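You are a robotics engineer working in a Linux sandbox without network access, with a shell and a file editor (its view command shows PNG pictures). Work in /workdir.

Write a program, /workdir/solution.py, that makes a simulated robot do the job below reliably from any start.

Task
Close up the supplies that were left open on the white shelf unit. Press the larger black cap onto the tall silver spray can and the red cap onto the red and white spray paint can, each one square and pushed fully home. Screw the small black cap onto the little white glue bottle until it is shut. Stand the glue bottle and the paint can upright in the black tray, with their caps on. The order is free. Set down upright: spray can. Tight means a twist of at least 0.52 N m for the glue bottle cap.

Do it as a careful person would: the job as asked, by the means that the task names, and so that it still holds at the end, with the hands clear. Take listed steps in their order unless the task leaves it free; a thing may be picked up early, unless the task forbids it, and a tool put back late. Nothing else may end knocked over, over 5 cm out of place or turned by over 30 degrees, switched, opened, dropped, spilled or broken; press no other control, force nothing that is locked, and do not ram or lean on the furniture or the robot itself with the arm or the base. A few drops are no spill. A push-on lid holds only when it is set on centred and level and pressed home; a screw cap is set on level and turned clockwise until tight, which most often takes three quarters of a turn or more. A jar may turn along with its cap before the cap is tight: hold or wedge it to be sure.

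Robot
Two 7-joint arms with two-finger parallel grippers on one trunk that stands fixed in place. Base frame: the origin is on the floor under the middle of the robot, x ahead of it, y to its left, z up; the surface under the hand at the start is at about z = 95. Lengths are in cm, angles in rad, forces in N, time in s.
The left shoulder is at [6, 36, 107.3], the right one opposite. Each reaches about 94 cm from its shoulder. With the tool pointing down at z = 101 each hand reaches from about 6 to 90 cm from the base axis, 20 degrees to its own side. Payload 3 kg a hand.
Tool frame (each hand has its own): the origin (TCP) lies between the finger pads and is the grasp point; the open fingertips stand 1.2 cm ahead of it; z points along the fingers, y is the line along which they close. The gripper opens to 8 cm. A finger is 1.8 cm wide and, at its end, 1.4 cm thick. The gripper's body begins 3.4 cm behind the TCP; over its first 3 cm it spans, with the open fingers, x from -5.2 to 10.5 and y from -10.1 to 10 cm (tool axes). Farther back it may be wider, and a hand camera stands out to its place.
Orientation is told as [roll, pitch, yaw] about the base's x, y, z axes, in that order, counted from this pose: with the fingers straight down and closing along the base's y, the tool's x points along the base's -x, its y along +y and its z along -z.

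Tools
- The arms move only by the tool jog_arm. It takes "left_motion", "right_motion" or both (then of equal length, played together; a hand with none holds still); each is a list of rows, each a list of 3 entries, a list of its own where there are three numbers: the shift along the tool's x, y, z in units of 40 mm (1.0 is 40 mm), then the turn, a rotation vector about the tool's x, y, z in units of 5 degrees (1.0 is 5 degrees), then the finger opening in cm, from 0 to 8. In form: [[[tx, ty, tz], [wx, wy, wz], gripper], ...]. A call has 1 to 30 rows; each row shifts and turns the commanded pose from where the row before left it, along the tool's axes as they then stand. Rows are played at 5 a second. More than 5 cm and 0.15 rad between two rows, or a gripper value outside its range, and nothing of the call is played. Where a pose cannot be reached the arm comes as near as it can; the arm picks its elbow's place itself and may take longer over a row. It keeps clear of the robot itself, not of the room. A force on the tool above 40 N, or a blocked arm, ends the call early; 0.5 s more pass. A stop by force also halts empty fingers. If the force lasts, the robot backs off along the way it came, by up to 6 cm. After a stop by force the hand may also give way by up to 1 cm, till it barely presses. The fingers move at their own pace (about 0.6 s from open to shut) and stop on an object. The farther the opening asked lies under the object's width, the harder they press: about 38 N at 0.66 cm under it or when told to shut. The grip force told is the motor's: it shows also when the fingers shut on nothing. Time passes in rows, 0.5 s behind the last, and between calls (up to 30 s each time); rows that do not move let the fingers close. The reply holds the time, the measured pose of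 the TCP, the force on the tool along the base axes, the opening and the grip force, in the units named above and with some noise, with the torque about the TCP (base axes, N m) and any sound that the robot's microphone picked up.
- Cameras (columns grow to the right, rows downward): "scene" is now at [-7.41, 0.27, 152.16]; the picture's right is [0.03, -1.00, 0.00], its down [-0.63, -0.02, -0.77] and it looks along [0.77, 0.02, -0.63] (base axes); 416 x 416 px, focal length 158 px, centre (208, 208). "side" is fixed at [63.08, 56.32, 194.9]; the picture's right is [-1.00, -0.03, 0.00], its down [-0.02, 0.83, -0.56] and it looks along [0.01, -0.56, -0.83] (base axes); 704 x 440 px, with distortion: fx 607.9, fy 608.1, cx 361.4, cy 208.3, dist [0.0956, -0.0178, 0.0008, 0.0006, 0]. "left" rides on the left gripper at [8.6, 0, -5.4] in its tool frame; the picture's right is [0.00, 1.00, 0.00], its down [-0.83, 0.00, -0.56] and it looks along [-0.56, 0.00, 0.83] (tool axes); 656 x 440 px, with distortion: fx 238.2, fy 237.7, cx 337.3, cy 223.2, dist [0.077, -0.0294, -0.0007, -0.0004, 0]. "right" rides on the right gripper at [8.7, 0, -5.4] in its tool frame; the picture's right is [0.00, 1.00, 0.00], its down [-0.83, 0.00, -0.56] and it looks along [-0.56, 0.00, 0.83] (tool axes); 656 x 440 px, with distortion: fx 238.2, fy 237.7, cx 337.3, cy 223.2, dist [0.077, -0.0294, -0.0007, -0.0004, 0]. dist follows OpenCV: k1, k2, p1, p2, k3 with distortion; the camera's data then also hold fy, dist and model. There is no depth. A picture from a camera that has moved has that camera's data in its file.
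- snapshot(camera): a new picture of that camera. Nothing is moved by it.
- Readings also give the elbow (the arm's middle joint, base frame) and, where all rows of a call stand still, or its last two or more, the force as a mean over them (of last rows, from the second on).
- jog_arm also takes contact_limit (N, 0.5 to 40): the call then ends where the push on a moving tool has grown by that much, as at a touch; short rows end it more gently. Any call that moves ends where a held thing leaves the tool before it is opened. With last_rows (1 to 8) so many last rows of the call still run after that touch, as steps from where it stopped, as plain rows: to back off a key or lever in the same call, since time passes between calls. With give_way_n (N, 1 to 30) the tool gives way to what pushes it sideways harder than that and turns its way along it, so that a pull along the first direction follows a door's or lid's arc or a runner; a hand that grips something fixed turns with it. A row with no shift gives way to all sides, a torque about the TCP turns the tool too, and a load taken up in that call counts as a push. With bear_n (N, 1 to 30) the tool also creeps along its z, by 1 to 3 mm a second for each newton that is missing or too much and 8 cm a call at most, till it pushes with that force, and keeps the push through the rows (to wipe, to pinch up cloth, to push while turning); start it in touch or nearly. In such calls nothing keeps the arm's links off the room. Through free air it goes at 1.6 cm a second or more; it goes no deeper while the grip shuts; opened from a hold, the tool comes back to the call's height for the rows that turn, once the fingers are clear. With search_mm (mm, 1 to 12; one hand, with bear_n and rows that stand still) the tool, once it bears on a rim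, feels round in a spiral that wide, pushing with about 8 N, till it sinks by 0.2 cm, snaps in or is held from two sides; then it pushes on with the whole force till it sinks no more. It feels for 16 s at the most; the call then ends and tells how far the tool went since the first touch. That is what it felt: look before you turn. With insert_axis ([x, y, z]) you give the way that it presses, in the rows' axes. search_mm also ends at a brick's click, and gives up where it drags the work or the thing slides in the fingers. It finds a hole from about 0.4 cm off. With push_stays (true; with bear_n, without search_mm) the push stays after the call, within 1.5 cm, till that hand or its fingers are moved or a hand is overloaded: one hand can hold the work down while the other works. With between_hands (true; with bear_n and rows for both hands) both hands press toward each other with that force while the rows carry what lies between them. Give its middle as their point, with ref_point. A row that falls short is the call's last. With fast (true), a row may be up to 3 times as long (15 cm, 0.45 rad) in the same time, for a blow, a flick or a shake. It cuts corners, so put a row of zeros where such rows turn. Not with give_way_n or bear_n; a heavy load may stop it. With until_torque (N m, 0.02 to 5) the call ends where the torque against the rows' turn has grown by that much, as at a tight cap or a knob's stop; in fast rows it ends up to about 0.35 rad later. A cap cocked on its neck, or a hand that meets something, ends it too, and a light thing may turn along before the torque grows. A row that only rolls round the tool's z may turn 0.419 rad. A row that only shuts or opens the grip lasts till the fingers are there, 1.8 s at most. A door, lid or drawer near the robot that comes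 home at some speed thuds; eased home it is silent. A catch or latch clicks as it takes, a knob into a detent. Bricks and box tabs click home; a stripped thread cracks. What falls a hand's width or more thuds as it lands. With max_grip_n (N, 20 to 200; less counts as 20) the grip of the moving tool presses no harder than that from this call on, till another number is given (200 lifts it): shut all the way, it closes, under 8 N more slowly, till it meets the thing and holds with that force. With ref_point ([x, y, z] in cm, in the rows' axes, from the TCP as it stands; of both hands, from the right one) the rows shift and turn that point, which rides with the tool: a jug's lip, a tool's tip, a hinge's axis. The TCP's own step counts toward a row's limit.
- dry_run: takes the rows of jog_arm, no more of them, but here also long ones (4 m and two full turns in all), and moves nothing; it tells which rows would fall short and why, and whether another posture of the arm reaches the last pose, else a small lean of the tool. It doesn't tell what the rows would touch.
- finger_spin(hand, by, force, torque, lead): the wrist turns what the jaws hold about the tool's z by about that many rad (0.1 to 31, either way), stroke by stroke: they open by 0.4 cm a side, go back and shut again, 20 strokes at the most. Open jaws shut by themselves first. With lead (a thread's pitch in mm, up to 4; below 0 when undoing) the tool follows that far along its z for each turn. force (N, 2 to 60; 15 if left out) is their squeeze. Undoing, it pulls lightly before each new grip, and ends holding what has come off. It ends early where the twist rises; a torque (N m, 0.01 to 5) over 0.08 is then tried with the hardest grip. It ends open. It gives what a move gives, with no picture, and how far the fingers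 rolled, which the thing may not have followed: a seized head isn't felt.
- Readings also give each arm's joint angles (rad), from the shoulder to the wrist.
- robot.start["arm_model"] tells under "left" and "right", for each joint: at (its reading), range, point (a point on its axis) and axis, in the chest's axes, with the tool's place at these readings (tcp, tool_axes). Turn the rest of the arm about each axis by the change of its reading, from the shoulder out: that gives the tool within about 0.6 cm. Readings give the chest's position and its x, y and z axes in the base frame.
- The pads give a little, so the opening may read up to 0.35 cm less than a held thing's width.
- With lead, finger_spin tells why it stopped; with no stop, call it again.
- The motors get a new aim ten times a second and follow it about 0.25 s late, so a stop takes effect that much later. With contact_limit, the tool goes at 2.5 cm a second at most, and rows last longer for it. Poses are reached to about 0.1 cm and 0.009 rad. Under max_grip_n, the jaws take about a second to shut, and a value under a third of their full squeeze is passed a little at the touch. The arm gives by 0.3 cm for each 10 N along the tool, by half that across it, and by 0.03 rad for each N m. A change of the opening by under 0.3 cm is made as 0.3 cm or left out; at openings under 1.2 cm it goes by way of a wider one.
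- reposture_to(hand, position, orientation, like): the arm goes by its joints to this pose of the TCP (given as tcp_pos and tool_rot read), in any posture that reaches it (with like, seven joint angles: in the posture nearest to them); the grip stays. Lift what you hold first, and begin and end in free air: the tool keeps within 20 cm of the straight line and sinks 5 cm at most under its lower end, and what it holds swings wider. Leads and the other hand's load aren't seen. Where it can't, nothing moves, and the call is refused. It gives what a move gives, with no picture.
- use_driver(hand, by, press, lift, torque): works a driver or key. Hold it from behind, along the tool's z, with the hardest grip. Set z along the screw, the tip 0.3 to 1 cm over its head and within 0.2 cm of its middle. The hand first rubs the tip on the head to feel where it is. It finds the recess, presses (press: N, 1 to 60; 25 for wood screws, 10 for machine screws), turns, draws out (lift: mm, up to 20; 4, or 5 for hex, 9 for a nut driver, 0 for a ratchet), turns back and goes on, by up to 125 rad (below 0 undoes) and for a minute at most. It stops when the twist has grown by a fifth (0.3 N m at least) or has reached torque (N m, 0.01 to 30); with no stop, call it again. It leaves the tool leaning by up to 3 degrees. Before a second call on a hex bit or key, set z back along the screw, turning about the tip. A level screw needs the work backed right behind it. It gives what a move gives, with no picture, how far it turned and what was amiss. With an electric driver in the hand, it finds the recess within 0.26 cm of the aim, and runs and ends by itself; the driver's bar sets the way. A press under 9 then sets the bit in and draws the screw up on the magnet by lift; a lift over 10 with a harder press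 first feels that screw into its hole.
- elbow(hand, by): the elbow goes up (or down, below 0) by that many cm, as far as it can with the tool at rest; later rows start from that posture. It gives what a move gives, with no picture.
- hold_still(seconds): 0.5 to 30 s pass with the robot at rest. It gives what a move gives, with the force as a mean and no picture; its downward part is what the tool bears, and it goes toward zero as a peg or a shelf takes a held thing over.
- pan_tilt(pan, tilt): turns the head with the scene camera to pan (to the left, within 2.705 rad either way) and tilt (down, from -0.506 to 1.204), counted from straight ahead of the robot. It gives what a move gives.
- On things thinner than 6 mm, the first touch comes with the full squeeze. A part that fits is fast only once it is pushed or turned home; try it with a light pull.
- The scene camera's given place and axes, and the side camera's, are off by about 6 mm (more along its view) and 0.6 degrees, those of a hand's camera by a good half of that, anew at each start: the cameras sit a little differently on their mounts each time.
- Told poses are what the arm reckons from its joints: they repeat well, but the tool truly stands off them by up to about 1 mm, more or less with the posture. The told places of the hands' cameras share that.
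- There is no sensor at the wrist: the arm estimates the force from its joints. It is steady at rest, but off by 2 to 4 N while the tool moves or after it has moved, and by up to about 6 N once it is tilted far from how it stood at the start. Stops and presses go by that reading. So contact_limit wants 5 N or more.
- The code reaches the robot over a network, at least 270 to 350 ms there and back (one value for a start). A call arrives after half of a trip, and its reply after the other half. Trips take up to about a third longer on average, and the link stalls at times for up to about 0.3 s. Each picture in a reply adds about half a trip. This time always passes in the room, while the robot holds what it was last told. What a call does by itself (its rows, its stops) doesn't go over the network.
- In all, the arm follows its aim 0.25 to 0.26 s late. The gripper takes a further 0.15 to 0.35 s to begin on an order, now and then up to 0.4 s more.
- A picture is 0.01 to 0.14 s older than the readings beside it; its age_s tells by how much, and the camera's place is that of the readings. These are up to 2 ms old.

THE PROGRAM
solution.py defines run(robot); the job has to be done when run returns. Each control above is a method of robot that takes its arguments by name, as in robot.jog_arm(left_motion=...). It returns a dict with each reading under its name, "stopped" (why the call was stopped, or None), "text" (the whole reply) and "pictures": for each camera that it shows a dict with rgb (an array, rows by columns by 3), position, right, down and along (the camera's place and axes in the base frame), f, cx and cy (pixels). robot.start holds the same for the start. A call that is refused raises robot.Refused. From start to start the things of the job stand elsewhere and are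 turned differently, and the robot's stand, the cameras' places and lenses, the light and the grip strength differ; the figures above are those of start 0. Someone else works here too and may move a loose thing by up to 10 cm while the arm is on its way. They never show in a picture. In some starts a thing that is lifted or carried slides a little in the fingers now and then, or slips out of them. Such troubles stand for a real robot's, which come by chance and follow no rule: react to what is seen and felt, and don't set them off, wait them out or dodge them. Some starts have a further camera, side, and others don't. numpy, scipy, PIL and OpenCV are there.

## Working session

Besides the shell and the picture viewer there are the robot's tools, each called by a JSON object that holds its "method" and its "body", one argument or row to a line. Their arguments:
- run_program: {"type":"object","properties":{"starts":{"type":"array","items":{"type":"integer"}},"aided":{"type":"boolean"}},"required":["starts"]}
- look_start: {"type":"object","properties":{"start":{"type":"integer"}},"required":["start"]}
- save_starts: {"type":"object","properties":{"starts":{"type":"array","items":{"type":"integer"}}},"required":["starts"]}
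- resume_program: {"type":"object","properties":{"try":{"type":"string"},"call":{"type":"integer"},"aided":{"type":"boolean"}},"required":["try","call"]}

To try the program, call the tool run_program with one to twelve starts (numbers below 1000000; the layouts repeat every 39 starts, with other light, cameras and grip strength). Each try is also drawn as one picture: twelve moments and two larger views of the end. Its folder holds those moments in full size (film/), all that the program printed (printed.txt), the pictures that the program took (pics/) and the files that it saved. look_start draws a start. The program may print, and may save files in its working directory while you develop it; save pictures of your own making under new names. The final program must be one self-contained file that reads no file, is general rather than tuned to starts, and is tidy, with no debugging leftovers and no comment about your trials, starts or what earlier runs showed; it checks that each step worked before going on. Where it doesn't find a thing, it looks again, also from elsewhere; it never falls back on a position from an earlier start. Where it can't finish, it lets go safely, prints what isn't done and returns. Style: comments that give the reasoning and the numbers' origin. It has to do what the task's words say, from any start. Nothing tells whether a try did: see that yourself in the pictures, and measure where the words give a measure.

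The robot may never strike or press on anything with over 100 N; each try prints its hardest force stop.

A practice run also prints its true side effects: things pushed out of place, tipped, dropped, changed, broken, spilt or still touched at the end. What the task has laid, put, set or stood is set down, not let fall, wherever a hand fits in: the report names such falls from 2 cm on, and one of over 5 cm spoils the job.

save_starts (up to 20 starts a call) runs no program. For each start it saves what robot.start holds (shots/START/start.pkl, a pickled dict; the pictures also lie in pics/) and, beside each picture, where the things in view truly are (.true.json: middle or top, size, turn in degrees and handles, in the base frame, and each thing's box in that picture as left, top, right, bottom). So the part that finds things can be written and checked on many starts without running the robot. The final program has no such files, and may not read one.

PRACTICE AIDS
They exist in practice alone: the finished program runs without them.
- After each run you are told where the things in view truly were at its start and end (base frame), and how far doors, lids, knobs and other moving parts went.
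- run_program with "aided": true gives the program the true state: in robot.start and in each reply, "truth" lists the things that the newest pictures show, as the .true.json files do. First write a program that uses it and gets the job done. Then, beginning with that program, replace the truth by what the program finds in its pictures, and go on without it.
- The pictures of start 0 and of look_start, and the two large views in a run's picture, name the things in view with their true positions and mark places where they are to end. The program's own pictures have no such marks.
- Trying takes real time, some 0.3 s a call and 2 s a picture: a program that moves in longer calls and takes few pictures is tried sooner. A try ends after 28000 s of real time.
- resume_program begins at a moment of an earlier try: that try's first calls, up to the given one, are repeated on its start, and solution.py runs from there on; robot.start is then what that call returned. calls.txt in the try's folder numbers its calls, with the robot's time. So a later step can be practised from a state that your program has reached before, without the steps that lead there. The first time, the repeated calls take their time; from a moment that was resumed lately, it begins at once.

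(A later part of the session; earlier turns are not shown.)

```bash
cd /workdir && sed -n 260,520p src/h_job.py; cat src/dev_log.py src/dev_fault.py dev/faults.py
```

```text
        with self.excursion(hand):
            push = self.lower(hand, self.pose_for(hand, load, goal.foot, goal.axes[:, 2]), 1.0, lambda push: push > 5)
            if push < 5:
                raise Surprise(f"nothing took the weight of the {load.name}")
        self.let_go(hand, push, goal if goal.lies else load.on(station.spot, np.eye(3)))
        return True

    def line_up(self, hand):
        """Measure the held cap and its can or bottle, and bring the one just over the other. Gives that
        can, or None if there is no way there or the cap does not sit right in the fingers."""
        body, world, cap = self.body, self.world, self.world.load[hand]
        if self.visit(hand, world.capping(hand, cap), 1) is None:
            return None
        view, (tcp, axes) = self.view(hand), body.pose(hand)
        can, found = self.confirm(SEATS[cap.name][0], view), self.gauge(hand, view)
        if found.edges < 0.7 * SEEN:        # the fingers and the dark floor take up much of its outline
            return None
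        cap.foot[1] = (found.foot - tcp) @ axes[:, 1]
        body.glide(hand, *self.pose_for(hand, cap, can.foot + (can.shape.height + 1.2) * UP))
        return can

    def press_cap(self, hand):
        """Press the held cap home, which it answers with a snap; False if it does not."""
        body, cap, can = self.body, self.world.load[hand], self.line_up(hand)
        if can is None:
            return False
        seat, snaps, above = SEATS[cap.name][1], body.snaps, body.pose(hand)
        with self.excursion(hand):
            # More than 0.25 cm off centre the cap slips past its bead without resistance.
            for dab in DABS[:7]:
                # Push fits take up to 25 N, and the arm stops itself at 40 N.
                push = self.lower(hand, self.pose_for(hand, cap, can.foot + seat * UP + 1.7 * dab), 0.5,
                                  lambda push: push > (20 if body.snaps > snaps else 30))
                if body.snaps > snaps or push > 30:
                    break
        if body.snaps == snaps:
            body.glide(hand, *above)
            return False
        self.let_go(hand, push, Thing(can.name, can.shape.topped(cap.shape, seat), can.foot))
        return True

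    def find_neck(self, hand, tcp, axes):
        """Dab the glue cap about the pose in which it would bear on the rim, until it sinks over the
        neck. A cap that has slid meets the rim higher up, which the first dab tells."""
        body, level, hover = self.body, tcp[2], 1.0
        for dab in DABS:
            body.glide(hand, np.array([*(tcp + dab)[:2], level + hover]), axes, 0.05, pace=0.6)
            body.jog(hand, -(hover + 0.45) * UP, pace=0.25)
            height = body.pose(hand)[0][2]
            if height < level - 0.25:
                return True
            body.jog(hand, (hover + 0.4) * UP)
            level, hover = height if hover > 0.5 else level, 0.3
        return False

    def start_thread(self, hand):
        """Set the glue cap on the neck, turn it into the thread and lift the bottle by it."""
        body, world = self.body, self.world
        cap, bottle = world.load[hand], self.line_up(hand)
        if bottle is None:
            return False
        above = body.pose(hand)
        with self.excursion(hand):
            if not self.find_neck(hand, *self.pose_for(hand, cap, bottle.foot + BOTTLE.height * UP)):
                body.glide(hand, *above)
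                return False
            body.jog(hand, rest=3, bear_n=12)
            body.jog(hand, turn=STROKE * UP, rest=2, bear_n=12)
        self.adopt(hand, Thing(bottle.name, BOTTLE.topped(BOTTLE_CAP, SEATS[cap.name][1]), bottle.foot))
        world.started = True
        del world.things[bottle.name]
        body.jog(hand, 4.5 * UP, pace=0.6)
        self.check_holds()
        view = self.view(hand)
        if self.gauge(hand, view).merit < fit(bottle, [view], self.around(bottle.name), world.top).merit:
            world.load[hand], world.things[bottle.name], world.started = cap, bottle, False
            raise Surprise("the glue cap has not caught the thread")
        return True

    def twist(self, hand):
        """The torque against a clockwise turn of the cap, as each of the two hands feels it."""
        return np.array([self.body.reading(hand, "torque")[2], -self.body.reading(other(hand), "torque")[2]])

    def stroke(self, hand, wind_back):
        """One clockwise stroke on the cap of the bottle in the other hand; True if that made it tight."""
        body, idle, twists = self.body, [], []
        body.fingers(hand, wide(self.world.load[hand]))
        try:
            body.jog(hand, turn=-(STROKE + 0.1) * wind_back * UP)
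            # The torque readings have offsets too, so they are first taken while turning with open jaws.
            for _ in range(3):
                body.jog(hand, turn=0.033 * UP, rest=2)
                idle.append(self.twist(hand))
        finally:
            body.fingers(hand, 0)
        while len(twists) < STROKE / 0.1:
            self.check_holds()
            body.jog(hand, turn=0.1 * UP, rest=2)
            twists.append(self.twist(hand) - np.mean(idle, 0))
            if len(twists) > 1 and np.mean(twists[-2:], 0).min() > TIGHT:
                return True
        return False

    def tighten(self, hand):
        """Hold the bottle in the other hand and turn the cap until both hands feel that it is tight."""
        body, world, helper = self.body, self.world, other(hand)
        self.park(helper)
        station = self.visit(hand, world.meeting(hand, world.load[hand]), 0)
        if station is None:
            return False
        hold = body_grip(world.load[hand])
        body.fingers(helper, wide(hold))
        if not self.travel(helper, station.helper.trails[0][-1]):
            raise Surprise("there is no free way to the bottle for the second hand")
        bottle = self.held(hand)
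        with self.excursion(helper):
            body.glide(helper, *self.pose_for(helper, hold, bottle.foot + 3.5 * (bottle.axes[:, 2] - UP)), 0.05)
            self.seize(helper, hold)
            # The thread is about one turn long, and five strokes make one and a half.
            world.tight = any(self.stroke(hand, wind_back=count > 0) for count in range(5))
        self.release(helper, hold)
        self.park(helper)
        return True

    def feel_opening(self, hand):
        """Whether one fingertip of the other hand, which faces this one, enters the end of the cap."""
        body, helper, cap = self.body, other(hand), self.held(hand)
        axis, axes, depth = cap.axes[:, 2], body.pose(helper)[1], min(cap.shape.height / 2, 1.2)
        tip = axes @ [0, body.width(helper) / 2 + 0.7, 1.2]
        body.glide(helper, cap.foot - tip - axis, axes, 0.05)
        body.jog(helper, (1 + depth) * axis, pace=0.25)
        # Against the closed end both arms give, by some 10 N's worth, so both poses are read anew.
        sunk = (body.pose(helper)[0] + tip - self.held(hand).foot) @ axis
        body.jog(helper, -(1 + depth) * axis)
        return sunk > depth / 2

    def turn_over(self, hand):
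        """A cap looks much the same either way up. So the hands meet head to head, with crossed jaws,
        and if the cap's free end is the closed one, the second hand takes it over by that end.
        True if the cap is found to be held as it should be."""
        body, world, helper = self.body, self.world, other(hand)
        cap, quarter = world.load[hand], np.pi / 2 * np.sign(SHOULDER[hand][1])
        hold, spots = grip(cap, 0.0), world.top.spots(3.0, 8.0)
        # Both wrists are at ease 48 cm ahead. Upright jaws reach 10 cm down and still clear all things.
        foot = spots[cdist(spots, [[48, 0, TOP]]).argmin()] + (VEIL + 13) * UP
        frame = about_z(quarter) @ about_y(np.pi / 2)
        body.fingers(helper, wide(hold))
        for who, axes, local in ((hand, frame @ cap.axes.T, cap.foot), (helper, frame @ about_z(quarter), BACK * UP)):
            q = easiest(who, foot - axes @ local, axes)
            if q is None or not self.travel(who, q):
                return False
        with self.excursion(helper):
            upright = self.feel_opening(hand)
            if not upright:
                held = self.held(hand)
                body.glide(helper, *self.pose_for(helper, hold, 2 * held.middle - held.foot, -held.axes[:, 2]), 0.05)
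                self.seize(helper, hold)
                world.load[hand], world.load[helper] = None, hold
        world.doubtful.remove(cap.name)
        self.release(helper if upright else hand, hold)
        self.park(helper if upright else hand)
        return upright

    # ----- the whole -----

    def put_aside(self, hand):
        """Stand the load on a free place, or else lay it there; False if there is no way."""
        world = self.world
        goals = world.free_goals(self.held(hand), [hand])
        ways = (world.standing(hand, world.load[hand], [goal._replace(tilt=tilt) for goal in goals])
                for tilt in (0.0, np.pi / 2))
        return any(self.set_down(hand, stations) for stations in ways)

    def deliver(self, hand):
        """Do with the hand's load what is to be done with it, or else put it down for a new grip."""
        world, load = self.world, self.world.load[hand]
        if self.errand:
            done = self.set_down(hand, world.standing(hand, load, self.errand))
        elif load.name in world.doubtful:
            done = self.turn_over(hand)
        elif load.name == "glue cap":
            done = self.start_thread(hand)
        elif load.name in SEATS:
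            done = self.press_cap(hand)
        elif load.name == "glue bottle" and not world.tight:
            done = self.tighten(hand)
        else:
            done = self.set_down(hand, world.stowing(hand, load))
        if not done and not all(self.put_aside(holder) for holder in HANDS if world.load[holder]):
            raise Surprise(f"there is no place for the {load.name}")

    def undone(self):
        world = self.world
        carried = [load.name for load in world.load.values() if load]
        return ([f"the {name} was not found" for name in self.missing]
                + [f"the {name} is still in a hand" for name in carried]
                + [f"the {name} lies on its side" for name, thing in world.things.items() if thing.lies]
                + [f"the {cap} is not on" for cap in SEATS if cap in [*self.missing, *world.things, *carried]]
                + ["the glue cap is not tight"] * (not world.tight)
                + [f"the {name} does not stand in the tray" for name in STOWED if not world.stowed(name)])

    def advance(self):
        """Do the next thing that there is to do; False if there is none, or none that can be done."""
        self.check_holds()
        if self.missing:
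            self.find_missing()
        if self.missing or not self.undone():
            return False
        for hand in HANDS:
            if self.world.load[hand]:
                self.deliver(hand)
                return True
        carry, self.errand = self.world.plan()
        if carry:
            self.take(carry)
        return bool(carry)

    def work(self):
        self.survey()
        for _ in range(PATIENCE):
            try:
                if not self.advance():
                    break
            except Surprise as surprise:
                print("Looking again:", surprise)
                # Fingers that have lost their load take a moment to shut, and the load to come to rest.
                self.body.call("hold_still", seconds=1.5)

    def withdraw(self):
        """Leave nothing in the hands, and take them out of the way."""
        for hand in HANDS:
            with contextlib.suppress(Surprise):
                if self.world.load[hand]:
                    self.put_aside(hand)
        for hand in HANDS:
            with contextlib.suppress(Surprise):
                self.park(hand, VEIL * bool(self.missing))


def run(robot):
    job = Job(robot)
    try:
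        job.work()
    except Surprise as surprise:
        print("Stopped:", surprise)
    job.withdraw()
    left = job.undone()
    print("Not done: " + "; ".join(left) if left else "Done.")


# ---- development logging ----
import pickle as _pk, time as _tm, traceback as _tb, sys as _sys
_MAP={'hair spray can':'silver can','hair spray cap':'black cap','spray can':'paint can','lid':'red cap','glue bottle':'glue bottle','glue bottle cap':'glue cap','black tray':'tray'}
_F=None; _LOG=[]; _TRUTH={}; _JOB=[]; _N=[0]
def _w(*a): print(*a,file=_F,flush=True)
def _r(x,n=2): return np.round(np.asarray(x,float),n).tolist()
_call=Body.call
def _c(self,control,**kw):
    _N[0]+=1; stop=None
    try: r=_call(self,control,**kw)
    except Refusal as e: _w(f'#{_N[0]} REFUSED',e); raise
    except Surprise as e: r=self.readings; stop=e
    hand=kw.get('hand') or next((h for h in HANDS if h+'_motion' in kw),None)
    ch=[]
    for t in r.get('truth',[]):
        n=_MAP.get(t['name'])
        if n:
            o=_TRUTH.get(n); hh=[h for h in HANDS if _JOB and _JOB[0].world.load[h] and (_JOB[0].world.load[h].name==n)]
            if hh:
                p,R=self.pose(hh[0]); t['rel']=(np.array(t['centre'])-p)@R
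                if not o or 'rel' not in o or np.linalg.norm(t['rel']-o['rel'])>.24: ch.append(f"<{n} in hand {_r(t['rel'])}t{t['tilt']}>")
                else: t['rel']=o['rel']
            elif o and (np.linalg.norm(np.subtract(o['centre'],t['centre']))>.35 or abs(o['tilt']-t['tilt'])>2) and not (n=='glue cap' and _JOB[0].world.started) and not (n=='red cap' and any(l and l.name=='paint can' for l in _JOB[0].world.load.values())): ch.append(f"<{n} {o['centre']}->{t['centre']}t{t['tilt']}>")
            _TRUTH[n]=t; t['at']=_N[0]
    if control=='snapshot':
        _w(f"#{_N[0]} snap {kw['camera']}",*ch)
        w=_JOB[0].world if _JOB else None
        _LOG.append(dict(n=_N[0],camera=kw['camera'],picture=r['pictures'][kw['camera']],truth=r.get('truth'),q={h:self.posture(h) for h in HANDS},w={h:self.width(h) for h in HANDS},pose={h:self.pose(h) for h in HANDS},mounts=self.mounts.copy(),where=[f.name for f in _tb.extract_stack()[-6:-2]],
            things={t.name:(t.foot.copy(),t.axes.copy(),t.shape.height) for t in _JOB[0].around('')+[_JOB[0].held(h) for h in HANDS if w.load[h]]} if w else {}))
    elif hand:
        F=r.get(hand+'_mean force',r[hand+'_ft_force'])
        _w(f"#{_N[0]} {control[:3]} {hand[0]} t{r['time']} p{r[hand+'_tcp_pos']} F{_r(F,1)} Tz{r[hand+'_torque'][2]},{r[other(hand)+'_torque'][2]} w{r[hand+'_grip_width']},{r[hand+'_gripper_force']}",*([f"HEARD {r['heard']}"] if r.get('heard') else []),*([f"STOP {r['stopped']}"] if stop else []),*ch)
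    if stop: raise stop
    return r
Body.call=_c
def _err(t):
    n=t.name; T=_TRUTH.get(n)
    if not T: return ''
    h=SHAPES[n].height if n!='silver can' else 26.3
    return f"err{_r((t.foot+t.axes[:,2]*h/2-T['centre'])*10,1)}mm tilt{np.degrees(np.arccos(np.clip(t.axes[2,2],-1,1))):.1f}/{T['tilt']}"+('' if T.get('at')==_N[0] else ' (old)')
_fit=fit
def fit(*a,**k):
    f=_fit(*a,**k)
    who=_sys._getframe(1).f_code.co_name
    if who!='search' and (who!='confirm' or _sys._getframe(1).f_locals['wanted'] or f.shown>.7 and f.edges<.27): _w(f"   FIT {who} {f.name} m{f.match:.2f} e{f.edges:.2f} s{f.shown:.2f} moved{_r((f.foot-a[0].foot)*10,1)} {_err(f)}")
    return f
def _trace(cls,name):
    f=getattr(cls,name)
    def g(self,*a,**k):
        if name=='take': c=a[0]; _w(f"== take {c.load.name} {c.hand} lean{np.degrees(np.arctan2(-c.load.axes[0,2],-c.load.axes[2,2])):.0f} cost{c.cost:.1f} to{_r(c.place.spot,1)}")
        else: _w('==',name,*[x for x in a if isinstance(x,str)])
        try: r=f(self,*a,**k)
        except Surprise as e:
            if not hasattr(e,'seen'): e.seen=1; _w('!! SURPRISE',e)
            raise
        if name in('survey','detect'):
            for t in self.world.things.values(): _w(f"   {t.name} {_r(t.foot[:2],1)} m{getattr(t,'match',0):.2f} s{getattr(t,'shown',0):.1f} {_err(t)}")
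        if name=='feel_opening': _w('FAULT? open',r,_TRUTH.get(self.world.load[a[0]].name,{}).get('tilt'))
        elif r is False: _w('!! SURPRISE false',name)
        return r
    setattr(cls,name,g)
for _n in 'survey take set_down press_cap start_thread tighten lower let_go find_missing turn_over feel_opening put_aside'.split():
    if hasattr(Job,_n): _trace(Job,_n)
_init=Job.__init__
def _i(self,robot): _init(self,robot); _JOB[:]=[self]
Job.__init__=_i
_run=run
def run(robot):
    global _F
    _F=open('log.txt','w'); t=_tm.time(); _N[0]=0; _LOG.clear(); _TRUTH.clear(); _JOB.clear()
    for x in robot.start.get('truth',[]):
        if x['name'] in _MAP: _TRUTH[_MAP[x['name']]]=x
    try: _run(robot)
    except Exception: _w(_tb.format_exc()); print(_tb.format_exc()[-150:])
    finally:
        _w(f'real {_tm.time()-t:.0f}s cpu {_tm.process_time():.0f}s'); _pk.dump(dict(start=robot.start,snaps=_LOG,top=(_JOB[0].world.top.middle,_JOB[0].world.top.axes) if _JOB else None),open('log.pkl','wb'))

# ---- development fault injection ----
_FAULTS={33.14: ['invert:black cap'], 33.31: ['invert:red cap'], 43.84: ['invert:glue cap'], 46.12: ['lay:black cap'], 32.74: ['lay:glue cap'], 43.94: ['lay:red cap', 'move:tray'], 46.47: ['drop:glue cap'], 39.82: ['drop:black cap']}
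_adv=Job.advance
def _forget(self,n):
    self.world.load={h:(None if l and l.name==n else l) for h,l in self.world.load.items()}
    if n in self.world.things: self.missing[n]=self.world.things.pop(n)
def _lay(self,n):
    w=self.world; t=w.things[n]
    goals=[g._replace(tilt=np.pi/2) for g in w.free_goals(t)]
    c=w.carry(n,lambda h,l:w.standing(h,l,goals),np.radians([30,-50,-60,40]))
    if not c: _w('FAULT impossible',n); return
    self.errand=goals; self.take(c); self.deliver(c.hand); self.errand=None
def _invert(self,n):
    w=self.world; c=w.carry(n,w.anywhere,LEANS[:1])
    if not c: _w('FAULT impossible',n); return
    self.errand=None; self.take(c); w.doubtful.add(n); real=self.feel_opening
    def lie(hand): _w('FAULT felt open:',real(hand)); return False
    self.feel_opening=lie
    try: self.deliver(c.hand)
    finally: del self.feel_opening
def _advance(self):
    if not hasattr(self,'faults'): self.faults=list(_FAULTS.get(round(float(self.body.robot.start['left_tcp_pos'][0]),2),[])); self.rng=np.random.default_rng(int(self.body.robot.start['left_tcp_pos'][1]*100)%1000)
    w=self.world; b=self.body
    for f in list(self.faults):
        kind,n=f.split(':'); h=next((h for h in HANDS if w.load[h] and w.load[h].name==n),None)
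        if kind in('lay','invert') and n in w.things and not any(w.load.values()) and not self.missing and not w.doubtful and not any(t.lies for t in w.things.values()):
            self.faults.remove(f); _w('FAULT',f)
            with contextlib.suppress(Surprise): (_lay if kind=='lay' else _invert)(self,n)
            if not any(w.load.values()): _forget(self,n)
            _w('FAULT done'); break
        if kind in('drop','topple') and h and not self.errand and (n!='glue bottle' or w.started):
            self.faults.remove(f); _w('FAULT',f)
            b.jog(h,(4 if kind=='drop' else -1)*UP,turn=(0,self.rng.choice([-1,1])*(.15 if kind=='drop' else .4),0)); b.fingers(h,8.); self.missing[n]=w.load[h]; _forget(self,n); break
        if kind=='move' and n in w.things and not self.missing and (any(l and (SEATS.get(l.name,[0])[0]==n or n=='tray' and l.name=='paint can') for l in w.load.values()) or n in SEATS):
            self.faults.remove(f); t=w.things[n]
            for _ in range(50):
                a=self.rng.uniform(0,6.3); g=t.at(t.foot+self.rng.uniform(2.5,9)*np.array([np.cos(a),np.sin(a),0]))
                if n=='tray' or w.crowding(g.foot[None],g,w.things.values())[0]>2: break
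            w.things[n]=g; _w('FAULT',f,_r(g.foot-t.foot,1))
    return _adv(self)
Job.advance=_advance
# usage: faults.py "{start:['invert:red cap',...]}"  -> writes src/dev_fault.py and builds log+fault
import sys,pickle,os
F={round(float(pickle.load(open(f'/workdir/shots/{s}/start.pkl','rb'))['left_tcp_pos'][0]),2):f for s,f in eval(sys.argv[1]).items()}
open('/workdir/src/dev_fault.py','w').write('''
# ---- development fault injection ----
_FAULTS='''+repr(F)+'''
_adv=Job.advance
def _forget(self,n):
    self.world.load={h:(None if l and l.name==n else l) for h,l in self.world.load.items()}
    if n in self.world.things: self.missing[n]=self.world.things.pop(n)
def _lay(self,n):
    w=self.world; t=w.things[n]
    goals=[g._replace(tilt=np.pi/2) for g in w.free_goals(t)]
    c=w.carry(n,lambda h,l:w.standing(h,l,goals),np.radians([30,-50,-60,40]))
    if not c: _w('FAULT impossible',n); return
    self.errand=goals; self.take(c); self.deliver(c.hand); self.errand=None
def _invert(self,n):
    w=self.world; c=w.carry(n,w.anywhere,LEANS[:1])
    if not c: _w('FAULT impossible',n); return
    self.errand=None; self.take(c); w.doubtful.add(n); real=self.feel_opening
    def lie(hand): _w('FAULT felt open:',real(hand)); return False
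    self.feel_opening=lie
    try: self.deliver(c.hand)
    finally: del self.feel_opening
def _advance(self):
    if not hasattr(self,'faults'): self.faults=list(_FAULTS.get(round(float(self.body.robot.start['left_tcp_pos'][0]),2),[])); self.rng=np.random.default_rng(int(self.body.robot.start['left_tcp_pos'][1]*100)%1000)
    w=self.world; b=self.body
    for f in list(self.faults):
        kind,n=f.split(':'); h=next((h for h in HANDS if w.load[h] and w.load[h].name==n),None)
        if kind in('lay','invert') and n in w.things and not any(w.load.values()) and not self.missing and not w.doubtful and not any(t.lies for t in w.things.values()):
            self.faults.remove(f); _w('FAULT',f)
            with contextlib.suppress(Surprise): (_lay if kind=='lay' else _invert)(self,n)
            if not any(w.load.values()): _forget(self,n)
            _w('FAULT done'); break
        if kind in('drop','topple') and h and not self.errand and (n!='glue bottle' or w.started):
            self.faults.remove(f); _w('FAULT',f)
            b.jog(h,(4 if kind=='drop' else -1)*UP,turn=(0,self.rng.choice([-1,1])*(.15 if kind=='drop' else .4),0)); b.fingers(h,8.); self.missing[n]=w.load[h]; _forget(self,n); break
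        if kind=='move' and n in w.things and not self.missing and (any(l and (SEATS.get(l.name,[0])[0]==n or n=='tray' and l.name=='paint can') for l in w.load.values()) or n in SEATS):
            self.faults.remove(f); t=w.things[n]
            for _ in range(50):
                a=self.rng.uniform(0,6.3); g=t.at(t.foot+self.rng.uniform(2.5,9)*np.array([np.cos(a),np.sin(a),0]))
                if n=='tray' or w.crowding(g.foot[None],g,w.things.values())[0]>2: break
            w.things[n]=g; _w('FAULT',f,_r(g.foot-t.foot,1))
    return _adv(self)
Job.advance=_advance
''')
os.system('/workdir/build.sh log fault')
```

```bash
cd /workdir && cp -r src src_ctx6_backup; grep -n "def moving" -A42 src_ctx5_backup/f_world.py; grep -n "def grip(" -A14 src_ctx5_backup/e_plan.py; cat dev/p1.py dev/par.sh; ls dev
```

```text
199:    def moving(self, name, goals):
200-        """A carry that takes a thing to one of the goals, or None."""
201-        thing, leans = self.things[name], LEANS
202-        if thing.lies and goals[0].heading is None:
203-            # The full can is too heavy to be held out by one end.
204-            leans = [-np.pi / 2] if name == "paint can" else LEANS_LYING
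205-        elif thing.tilt:
206-            leans = [-np.pi / 2, np.pi / 2] if thing.lies else LEANS_UPSIDE_DOWN
207-        return self.carry(name, lambda hand, load: self.standing(hand, load, goals), leans)
208-
209-    def imagine(self, thing, question):
210-        """The answer to a question if the thing were where this copy of it is."""
211-        real, self.things[thing.name] = self.things[thing.name], thing
212-        answer = question()
213-        self.things[thing.name] = real
214-        return answer
215-
216-    def righting(self, name):
217-        """A carry toward standing a tipped thing up, and its goals. One carry makes a quarter turn.
218-        A thing that is upside down or lies badly is first laid where the next carry can be made."""
219-        thing = self.things[name]
220-        places = self.free_goals(thing, thing.spot)
221-        # The hand cannot lean enough to stand the low glue cap up; from 12 degrees it settles by itself.
222-        upright = [goal._replace(tilt=np.radians(12) * (name == "glue cap")) for goal in places]
223-        carry = thing.lies and self.moving(name, upright)
224-        if carry:
225-            return carry, upright
226-        for place, heading in itertools.product(places[:4], np.radians(np.arange(22.5, 360, 45))):
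227-            goals = [place._replace(tilt=np.pi / 2, heading=heading)]
228-            carry = self.moving(name, goals)
229-            if carry and self.imagine(thing.on(place.spot, about_z(heading) @ about_y(np.pi / 2)),
230-                                      lambda: self.moving(name, upright)):
231-                return carry, goals
232-        return None, None
233-
234-    def next_step(self):
235-        """The first of the open steps that can be done now, as a carry, or None. Caps come first as
236-        that clears the top, and the low bottle enters the tray before the tall can bars the way."""
237-        steps = [(cap, self.capping, LEANS[:1] if cap == "glue cap" else LEANS)
238-                 for cap in ("red cap", "black cap", "glue cap") if cap in self.things]
239-        if self.started and not self.tight:
240-            back = [Goal(0, self.things["glue bottle"].spot)]
241-            steps.append(("glue bottle", lambda hand, load: self.standing(hand, load, back), LEANS[:1]))
181:def grip(thing, lean):
182-    """The thing in the axes of a tool that has that lean when the thing is upright. It is held by
183-    the end that is toward the palm, as deep as that allows, and from the side by its middle."""
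184-    shape, axes, cos = thing.shape, tool_axes(0.0, lean), np.cos(lean)
185-    height = shape.height / 2
186-    if abs(cos) > 0.01:
187-        radius = shape.r[shape.h > shape.height - 2].max()
188-        # The small cap is only 1.6 cm high. The palm lies 3.4 cm behind the TCP and keeps 0.35 cm off.
189-        depth = min(0.6 if radius < 2 else 1.7, (3.05 + PAD - radius * abs(np.sin(lean))) / abs(cos))
190-        height += np.sign(cos) * (height - depth)
191-    return thing.at(PAD * UP - height * UP @ axes, axes.T)
192-
193-
194-def grip_width(load):
195-    """The width of a load between the pads."""
from data import *
import sys
L=pickle.load(open('dev/layouts.pkl','rb'))
MAP={'hair spray can':'silver can','hair spray cap':'black cap','spray can':'paint can','lid':'red cap','glue bottle':'glue bottle','glue bottle cap':'glue cap','black tray':'tray'}
def world(s):
    top=Top.__new__(Top); top.middle,top.axes=L[s]['top']; w=World(top)
    for n,(f,a) in L[s]['things'].items(): w.things[MAP[n]]=Thing(MAP[n],NAMES[n]).at(f,a)
    return w
def lean(load): return round(np.degrees(np.arctan2(-load.axes[0,2],-load.axes[2,2])))
def fmt(c): return f'{c.hand[0]}{lean(c.load)}:{c.cost:.1f}'
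def play(w):
    out=[]
    for _ in range(12):
        if w.tight and 'red cap' not in w.things and 'black cap' not in w.things and all(w.stowed(n) for n in STOWED): break
        c,goals=w.plan(); tag='*' if goals else ''
        if not c: out.append('!!STUCK '+str(list(w.things))); break
        n=c.load.name; out.append(f"{tag}{n[0]}{n.split()[1][2]} {fmt(c)}")
        if n in SEATS and not tag:
            can,seat=SEATS[n]; b=w.things[can]; b.shape=b.shape.topped(w.things.pop(n).shape,seat)
            if n=='glue cap':
                load=grip(b,0); q=c.place.trails[2][-1]; o=other(c.hand); w.started=w.tight=True
                for k,m in enumerate(by_nearness(w.meeting(c.hand,load),q,0)[:12]):
                    if w.room(c.hand,[can]).route(q,m.trails[0][0],3.7,load):
                        out.append(f'm{k} {m.cost:.1f}z{m.spot[2]:.0f}'); break
                else: out.append('!!meet'); continue
                st=by_nearness(w.stowing(c.hand,load) or w.standing(c.hand,load,w.free_goals(b.at(m.spot),[c.hand])),m.trails[0][-1],1)
                w.things[can]=b.at(st[0].spot)
        else: w.things[n]=w.things[n].at(c.place.spot)
    return out
if __name__=='__main__':
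  for s in eval(sys.argv[1]):
    t0=time.time(); print(s,'|'.join(play(world(s))),f'{time.time()-t0:.0f}s',flush=True)
#!/bin/bash
export OMP_NUM_THREADS=1 OPENBLAS_NUM_THREADS=1; cd /workdir
python3 $1 "list($2)[0::2]" "${@:3}" > /tmp/a.txt 2>&1 &
python3 $1 "list($2)[1::2]" "${@:3}" > /tmp/b.txt 2>&1; wait; cat /tmp/a.txt /tmp/b.txt
c1.py
cal0.py
cal_start0.npy
cf.py
cl.py
close
cloud.py
data.py
faults.py
g1.py
g2.py
g3.py
g4.py
g5.py
h1.py
h2.py
layouts.pkl
layouts.py
p1.py
par.sh
plotlay.py
prof.py
prof2.py
rect.py
rl.py
show.py
sub.py
sum.py
t1.py
t2.py
t22.py
t3.py
t4.py
t5.py
t6.py
t7.py
t8.py
t9.py
tab0.py
tab1.py
tab2.py
tables.json
```

```bash
cd /workdir && ls runs | tail -26 | tr '\n' ' '; grep -h -n "FAULT\|== \|SURPRISE\|<glue cap [^i]" runs/022_start28*/log.txt | cut -c1-220 | head -30
```

```text
020_start15 020_start2 020_start22 020_start3 020_start5 020_start6 020_start7 020_start9 021_start10 021_start12 021_start3 021_start5 021_start6 021_start7 022_start16 022_start17 022_start18 022_start20 022_start21 022_start23 022_start24 022_start27 022_start28 022_start30 022_start31 022_start33 1:== survey
39:FAULT lay:glue cap
40:== take glue cap right lean30 cost3.7 to[62.4, -30.4, 95.0]
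49:== set_down right
50:!! SURPRISE false set_down
51:== put_aside right
52:== set_down right
55:== lower right
65:== let_go right
71:FAULT done
72:== find_missing
106:== take red cap right lean-0 cost1.2 to[58.1, -8.0, 109.7]
115:== press_cap right
122:== lower right
136:== let_go right
142:== take black cap left lean-15 cost1.4 to[69.8, 12.9, 120.8]
153:== press_cap left
160:== lower left
174:== let_go left
180:== take glue cap right lean-0 cost0.6 to[62.3, -30.0, 95.0]
190:== turn_over right
195:== feel_opening right
201:FAULT? open True 90
205:== start_thread right
206:!! SURPRISE false start_thread
207:== put_aside right
208:== set_down right
211:== lower right
220:== let_go right
226:== take paint can right lean-50 cost5.7 to[87.3, -9.4, 95.4]
```

```bash
cd /workdir && sed -n '40,56p;202,211p' runs/022_start28*/log.txt | cut -c1-200; grep -c "SURPRISE false" runs/02[012]_*/log.txt | grep -v ":0" | tr '\n' ' '; grep -h "SURPRISE false" runs/02[012]_*/log.txt | sort | uniq -c
```

```text
== take glue cap right lean30 cost3.7 to[62.4, -30.4, 95.0]
#31 jog r t86.3 p[30.01, -48.05, 138.0] F[1.0, -0.8, 0.8] Tz-0.14,-0.16 w5.4,0.0
#32 rep r t91.6 p[48.37, -38.72, 122.81] F[1.9, -0.1, -0.5] Tz0.17,0.06 w5.4,0.0
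#33 rep r t94.0 p[54.36, -23.33, 102.88] F[0.3, -0.5, -2.0] Tz0.05,0.04 w5.4,0.1
#34 snap right
   FIT confirm glue cap m0.70 e0.74 s1.00 moved[1.4, -4.2, 0.0] err[1.5, -4.0, 0.1]mm tilt0.0/0
#35 jog r t98.5 p[52.68, -20.52, 96.55] F[1.8, -2.9, 2.6] Tz0.37,0.02 w5.42,0.9
#36 jog r t100.3 p[52.64, -20.49, 96.55] F[1.5, -2.2, 2.9] Tz0.22,0.06 w3.67,37.8
#37 jog r t102.1 p[52.69, -20.55, 99.93] F[2.1, 0.6, -1.5] Tz-0.07,0.04 w3.67,38.2 <glue cap in hand [-0.29, 0.01, 1.01]t0>
== set_down right
!! SURPRISE false set_down
== put_aside right
== set_down right
#38 rep r t103.7 p[62.49, -30.68, 100.05] F[1.1, -1.1, 0.1] Tz0.1,0.07 w3.67,38.2
#39 snap right
== lower right
#40 jog r t105.8 p[62.46, -30.5, 97.93] F[1.5, -0.3, -1.4] Tz0.26,0.06 w3.67,37.8
#161 jog l t363.5 p[47.58, 2.12, 141.42] F[1.4, -3.1, 1.7] Tz-0.18,0.53 w5.38,0.1
#162 jog l t365.7 p[47.57, 9.62, 141.4] F[2.5, -4.6, 1.5] Tz-0.36,0.56 w5.38,0.1
#163 rep l t369.0 p[29.92, 47.99, 138.01] F[2.2, -2.4, 0.9] Tz0.1,0.67 w5.38,0.2
== start_thread right
!! SURPRISE false start_thread
== put_aside right
== set_down right
#164 rep r t373.7 p[36.93, -4.89, 99.94] F[0.3, 0.1, -0.1] Tz0.07,-0.02 w3.64,38.0
#165 snap right
== lower right
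runs/021_start10/log.txt:1 runs/021_start12/log.txt:1 runs/021_start3/log.txt:68 runs/021_start5/log.txt:2 runs/021_start6/log.txt:1 runs/021_start7/log.txt:1 runs/022_start16/log.txt:2 runs/022_start17/log.txt:1 runs/022_start18/log.txt:19 runs/022_start20/log.txt:2 runs/022_start21/log.txt:1 runs/022_start23/log.txt:1 runs/022_start24/log.txt:1 runs/022_start28/log.txt:3 runs/022_start33/log.txt:2       3 !! SURPRISE false press_cap
     81 !! SURPRISE false set_down
      2 !! SURPRISE false start_thread
     20 !! SURPRISE false turn_over
```

```bash
cd /workdir && cat dev/h1.py | head -30; cat dev/cl.py | head -30; cat dev/data.py | head -30; grep -n "LEANS_UP" src_ctx5_backup/f_world.py | head -3
```

```text
from lib import *
for z in (132,140):
  for x in (42,50,58):
    out=[]
    for hand,s in zip(HANDS,(1,-1)):
        base=about_z(s*np.pi/2)@about_y(np.pi/2)   # cap axis toward that hand
        for roll in (0,90,180,270):
            axes=base@about_z(np.radians(roll))@FINGERS_DOWN
            q=easiest(hand,np.array([x,s*1.5,z]),axes)
            out.append(f"{hand[0]}{roll}:"+('--' if q is None else f"{strain(q):.1f}/{abs(q-easiest(hand,*PARKED[hand])).max():.1f}"))
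            if z==132 and x==42: print(hand,roll,'cam',axes[:,0].round(1),'z',axes[:,2].round(1))
    print(x,z,*out)
from rl import *
import os
def closes(pat='*',where=None):
    for p in sorted(glob.glob(f'/workdir/dev/close/{pat}.pkl')):
        D=pickle.load(open(p,'rb')); top=Top.__new__(Top); top.middle,top.axes=D['top']
        for s in D['snaps']:
            if where and not any(w in s['where'] for w in where): continue
            B=np.concatenate([body_balls(h,s['q'][h],gripper_balls(s['w'][h])) for h in HANDS])
            v=View(s['camera'],s['picture'],B); v.remount(s['mounts']); v.s=s; v.truth={MAP[t['name']]:t for t in s['truth'] or [] if t['name'] in MAP}
            v.run=os.path.basename(p)[:-4]; v.n=s['n']; v.top=top
            T={n:believed(v,n) for n in s['things']}
            v.carried=[t for t in T.values() if t.spot[2]>95.8]; v.things=[t for t in T.values() if t.spot[2]<=95.8]
            yield v
import pickle,glob,json,time
from lib import *
NAMES={'hair spray can':HAIR_CAN,'hair spray cap':HAIR_CAP,'spray can':PAINT_CAN,'lid':PAINT_CAP,'glue bottle':BOTTLE,'glue bottle cap':BOTTLE_CAP,'black tray':TRAY}
def robot_balls(Q,W):
    B=[]
    for h in HANDS:
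        a=links(h,Q[h]); B+=[placed(gripper_balls(W[h]),a['tcp'],a['axes']),arm_balls(h,a)]
    return np.concatenate(B)
def load(run):
    L=pickle.load(open(f'/workdir/runs/{run}/log.pkl','rb')); V=[]; T={}
    for t,r in L:
        if t[0]=='snap' and t[1]!='side':
            v=View(t[1],r['pictures'][t[1]],robot_balls(r['_q'],r.get('_w',{'left':8,'right':8}))); v.truth={x['name']:x for x in r['truth']}; v.tag=t[2]; v.rec=r; V.append(v)
            for x in r['truth']: T.setdefault(x['name'],x)
    return V,T
SURV=[f'011_start{s}' for s in range(100,112)]+[f'010_start{s}' for s in (0,1,3,4,14,29)]
def loadcal(run):
    V,T=load(run); M=pickle.load(open(f"/workdir/runs/{run}/oracle.pkl","rb"))
    for v in V: v.remount(M)
    return V,T,Top(V[:3])
def draw(thing,v,others=(),size=290,edges=True):
    P,_,sh=thing.shape.outline(thing.foot,thing.axes,v.eye,max(.3,4*v.pixel_size(thing.foot+thing.axes[:,2]*thing.shape.height))); P=P[sh]
    P=P[~hidden_by([thing]+list(others),v.eye)(P)]; uv=v.project(P); ok=sample(v.free,uv)>.99; uv=uv[ok]
    if len(uv)<3: return np.zeros((size,size,3),np.uint8)
    c=(uv.max(0)+uv.min(0))/2; s=size/((uv.max(0)-uv.min(0)).max()*1.15+8)
    A=np.array([[s,0,size/2-s*c[0]],[0,s,size/2-s*c[1]]]); im=cv2.warpAffine(v.rgb,A,(size,size),flags=cv2.INTER_CUBIC); im=(255*(im/255.)**.75).astype(np.uint8)
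    for p in uv@A[:,:2].T+A[:,2]: cv2.circle(im,tuple(int(x*16) for x in p),20,(0,255,0),-1,cv2.LINE_AA,4)
    return im
19:LEANS_UPSIDE_DOWN = np.pi + np.radians([30, 40, -40, -50, -60])
206:            leans = [-np.pi / 2, np.pi / 2] if thing.lies else LEANS_UPSIDE_DOWN
```

```bash
cd /workdir && for s in 16 18 20 27 30; do echo "-- $s"; grep -n "FAULT\|SURPRISE\|FIT confirm.*cap.*/1[5-8][0-9]" runs/022_start$s/log.txt | cut -c1-150 | head -9; done
```

```text
-- 16
39:FAULT invert:black cap
63:FAULT? open True 90
64:FAULT felt open: True
71:!! SURPRISE the left hand did not get the black cap
72:FAULT done
81:FAULT? open False 37
87:!! SURPRISE the left hand did not get through
95:FAULT? open True 60
100:!! SURPRISE false press_cap
-- 18
37:FAULT invert:red cap
56:!! SURPRISE false turn_over
77:FAULT done
128:!! SURPRISE false turn_over
167:!! SURPRISE false turn_over
205:!! SURPRISE false turn_over
243:!! SURPRISE false turn_over
281:!! SURPRISE false turn_over
321:!! SURPRISE false turn_over
-- 20
36:FAULT invert:glue cap
59:FAULT? open True 90
60:FAULT felt open: True
68:!! SURPRISE false turn_over
86:   FIT confirm glue cap m0.75 e0.76 s1.00 moved[0.8, 0.6, 0.0] err[0.4, 2.3, 0.1]mm tilt0.0/180
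87:FAULT done
223:   FIT confirm glue cap m0.76 e0.76 s1.00 moved[0.1, 2.5, 0.0] err[-0.0, 2.2, 0.1]mm tilt0.0/180
236:FAULT? open False 90
354:!! SURPRISE false set_down
-- 27
36:FAULT lay:black cap
63:FAULT done
161:   FIT confirm black cap m0.26 e0.27 s1.00 moved[2.9, 8.7, 0.0] err[3.1, 9.1, 0.0]mm tilt0.0/180
203:   FIT confirm black cap m0.15 e0.27 s1.00 moved[-1.4, -6.8, 0.0] err[1.7, 2.3, 0.0]mm tilt0.0/180
217:FAULT? open False 90
225:!! SURPRISE the black cap has left the left hand
-- 30
36:FAULT lay:red cap
63:FAULT done
120:   FIT confirm red cap m0.47 e0.53 s1.00 moved[1.8, 1.4, 0.0] err[0.4, 2.3, -0.2]mm tilt0.0/180 (old)
126:   FIT confirm red cap m0.48 e0.52 s1.00 moved[-1.9, -0.2, 0.0] err[-1.6, 2.1, -0.2]mm tilt0.0/180 (old)
141:FAULT? open False 90
146:!! SURPRISE stopped in row 1 (left hand): the held thing left the tool; the commanded pose is now the measured one
```

```bash
cd /workdir && grep -n "== turn_over" -A12 runs/022_start18/log.txt | head -16 | cut -c1-170; grep -n "reposture" runs/022_start18/calls.txt | sed -n '22,30p' | cut -c1-330
```

```text
47:== turn_over left
48-#36 jog r t100.5 p[30.02, -47.98, 138.0] F[-0.8, 0.5, 1.2] Tz0.03,-0.08 w7.99,0.0
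49-#37 rep l t105.0 p[50.34, -17.91, 116.15] F[-3.6, 0.4, 1.3] Tz0.22,0.0 w5.48,17.7
50-#38 rep l t108.2 p[59.56, -6.61, 138.07] F[-2.2, 0.3, 4.1] Tz0.16,0.04 w5.48,17.8
51-#39 rep r t112.8 p[41.02, -40.36, 146.92] F[0.0, -2.0, 0.9] Tz0.23,0.07 w7.99,0.1
52-#40 rep r t115.4 p[59.61, -18.11, 137.99] F[0.5, -2.7, 0.7] Tz0.29,-0.04 w7.99,0.1
53-#41 rep r t116.5 p[58.76, -17.95, 137.7] F[1.4, -3.1, 1.2] Tz0.36,-0.07 w7.99,0.1
54-#42 rep r t117.6 p[58.55, -17.98, 137.73] F[0.9, -2.5, 1.3] Tz0.33,0.09 w7.99,0.0
55-#43 rep r t118.7 p[58.74, -17.99, 137.71] F[0.9, -2.9, 1.1] Tz0.34,0.03 w7.99,0.0
56-!! SURPRISE false turn_over
57-== put_aside left
58-== set_down left
59-#44 rep l t122.3 p[46.91, -9.01, 121.23] F[-0.4, 0.4, 0.6] Tz0.04,0.35 w5.48,17.7
--
120:== turn_over left
121-#98 jog r t245.4 p[29.99, -48.0, 138.02] F[0.2, -0.1, -0.1] Tz0.02,-0.11 w7.99,0.0
37:37 105.0 s reposture_to
38:38 108.2 s reposture_to
39:39 112.8 s reposture_to
40:40 115.4 s reposture_to
41:41 116.5 s reposture_to
42:42 117.6 s reposture_to
43:43 118.7 s reposture_to
44:44 122.3 s reposture_to
45:45 124.3 s reposture_to
```

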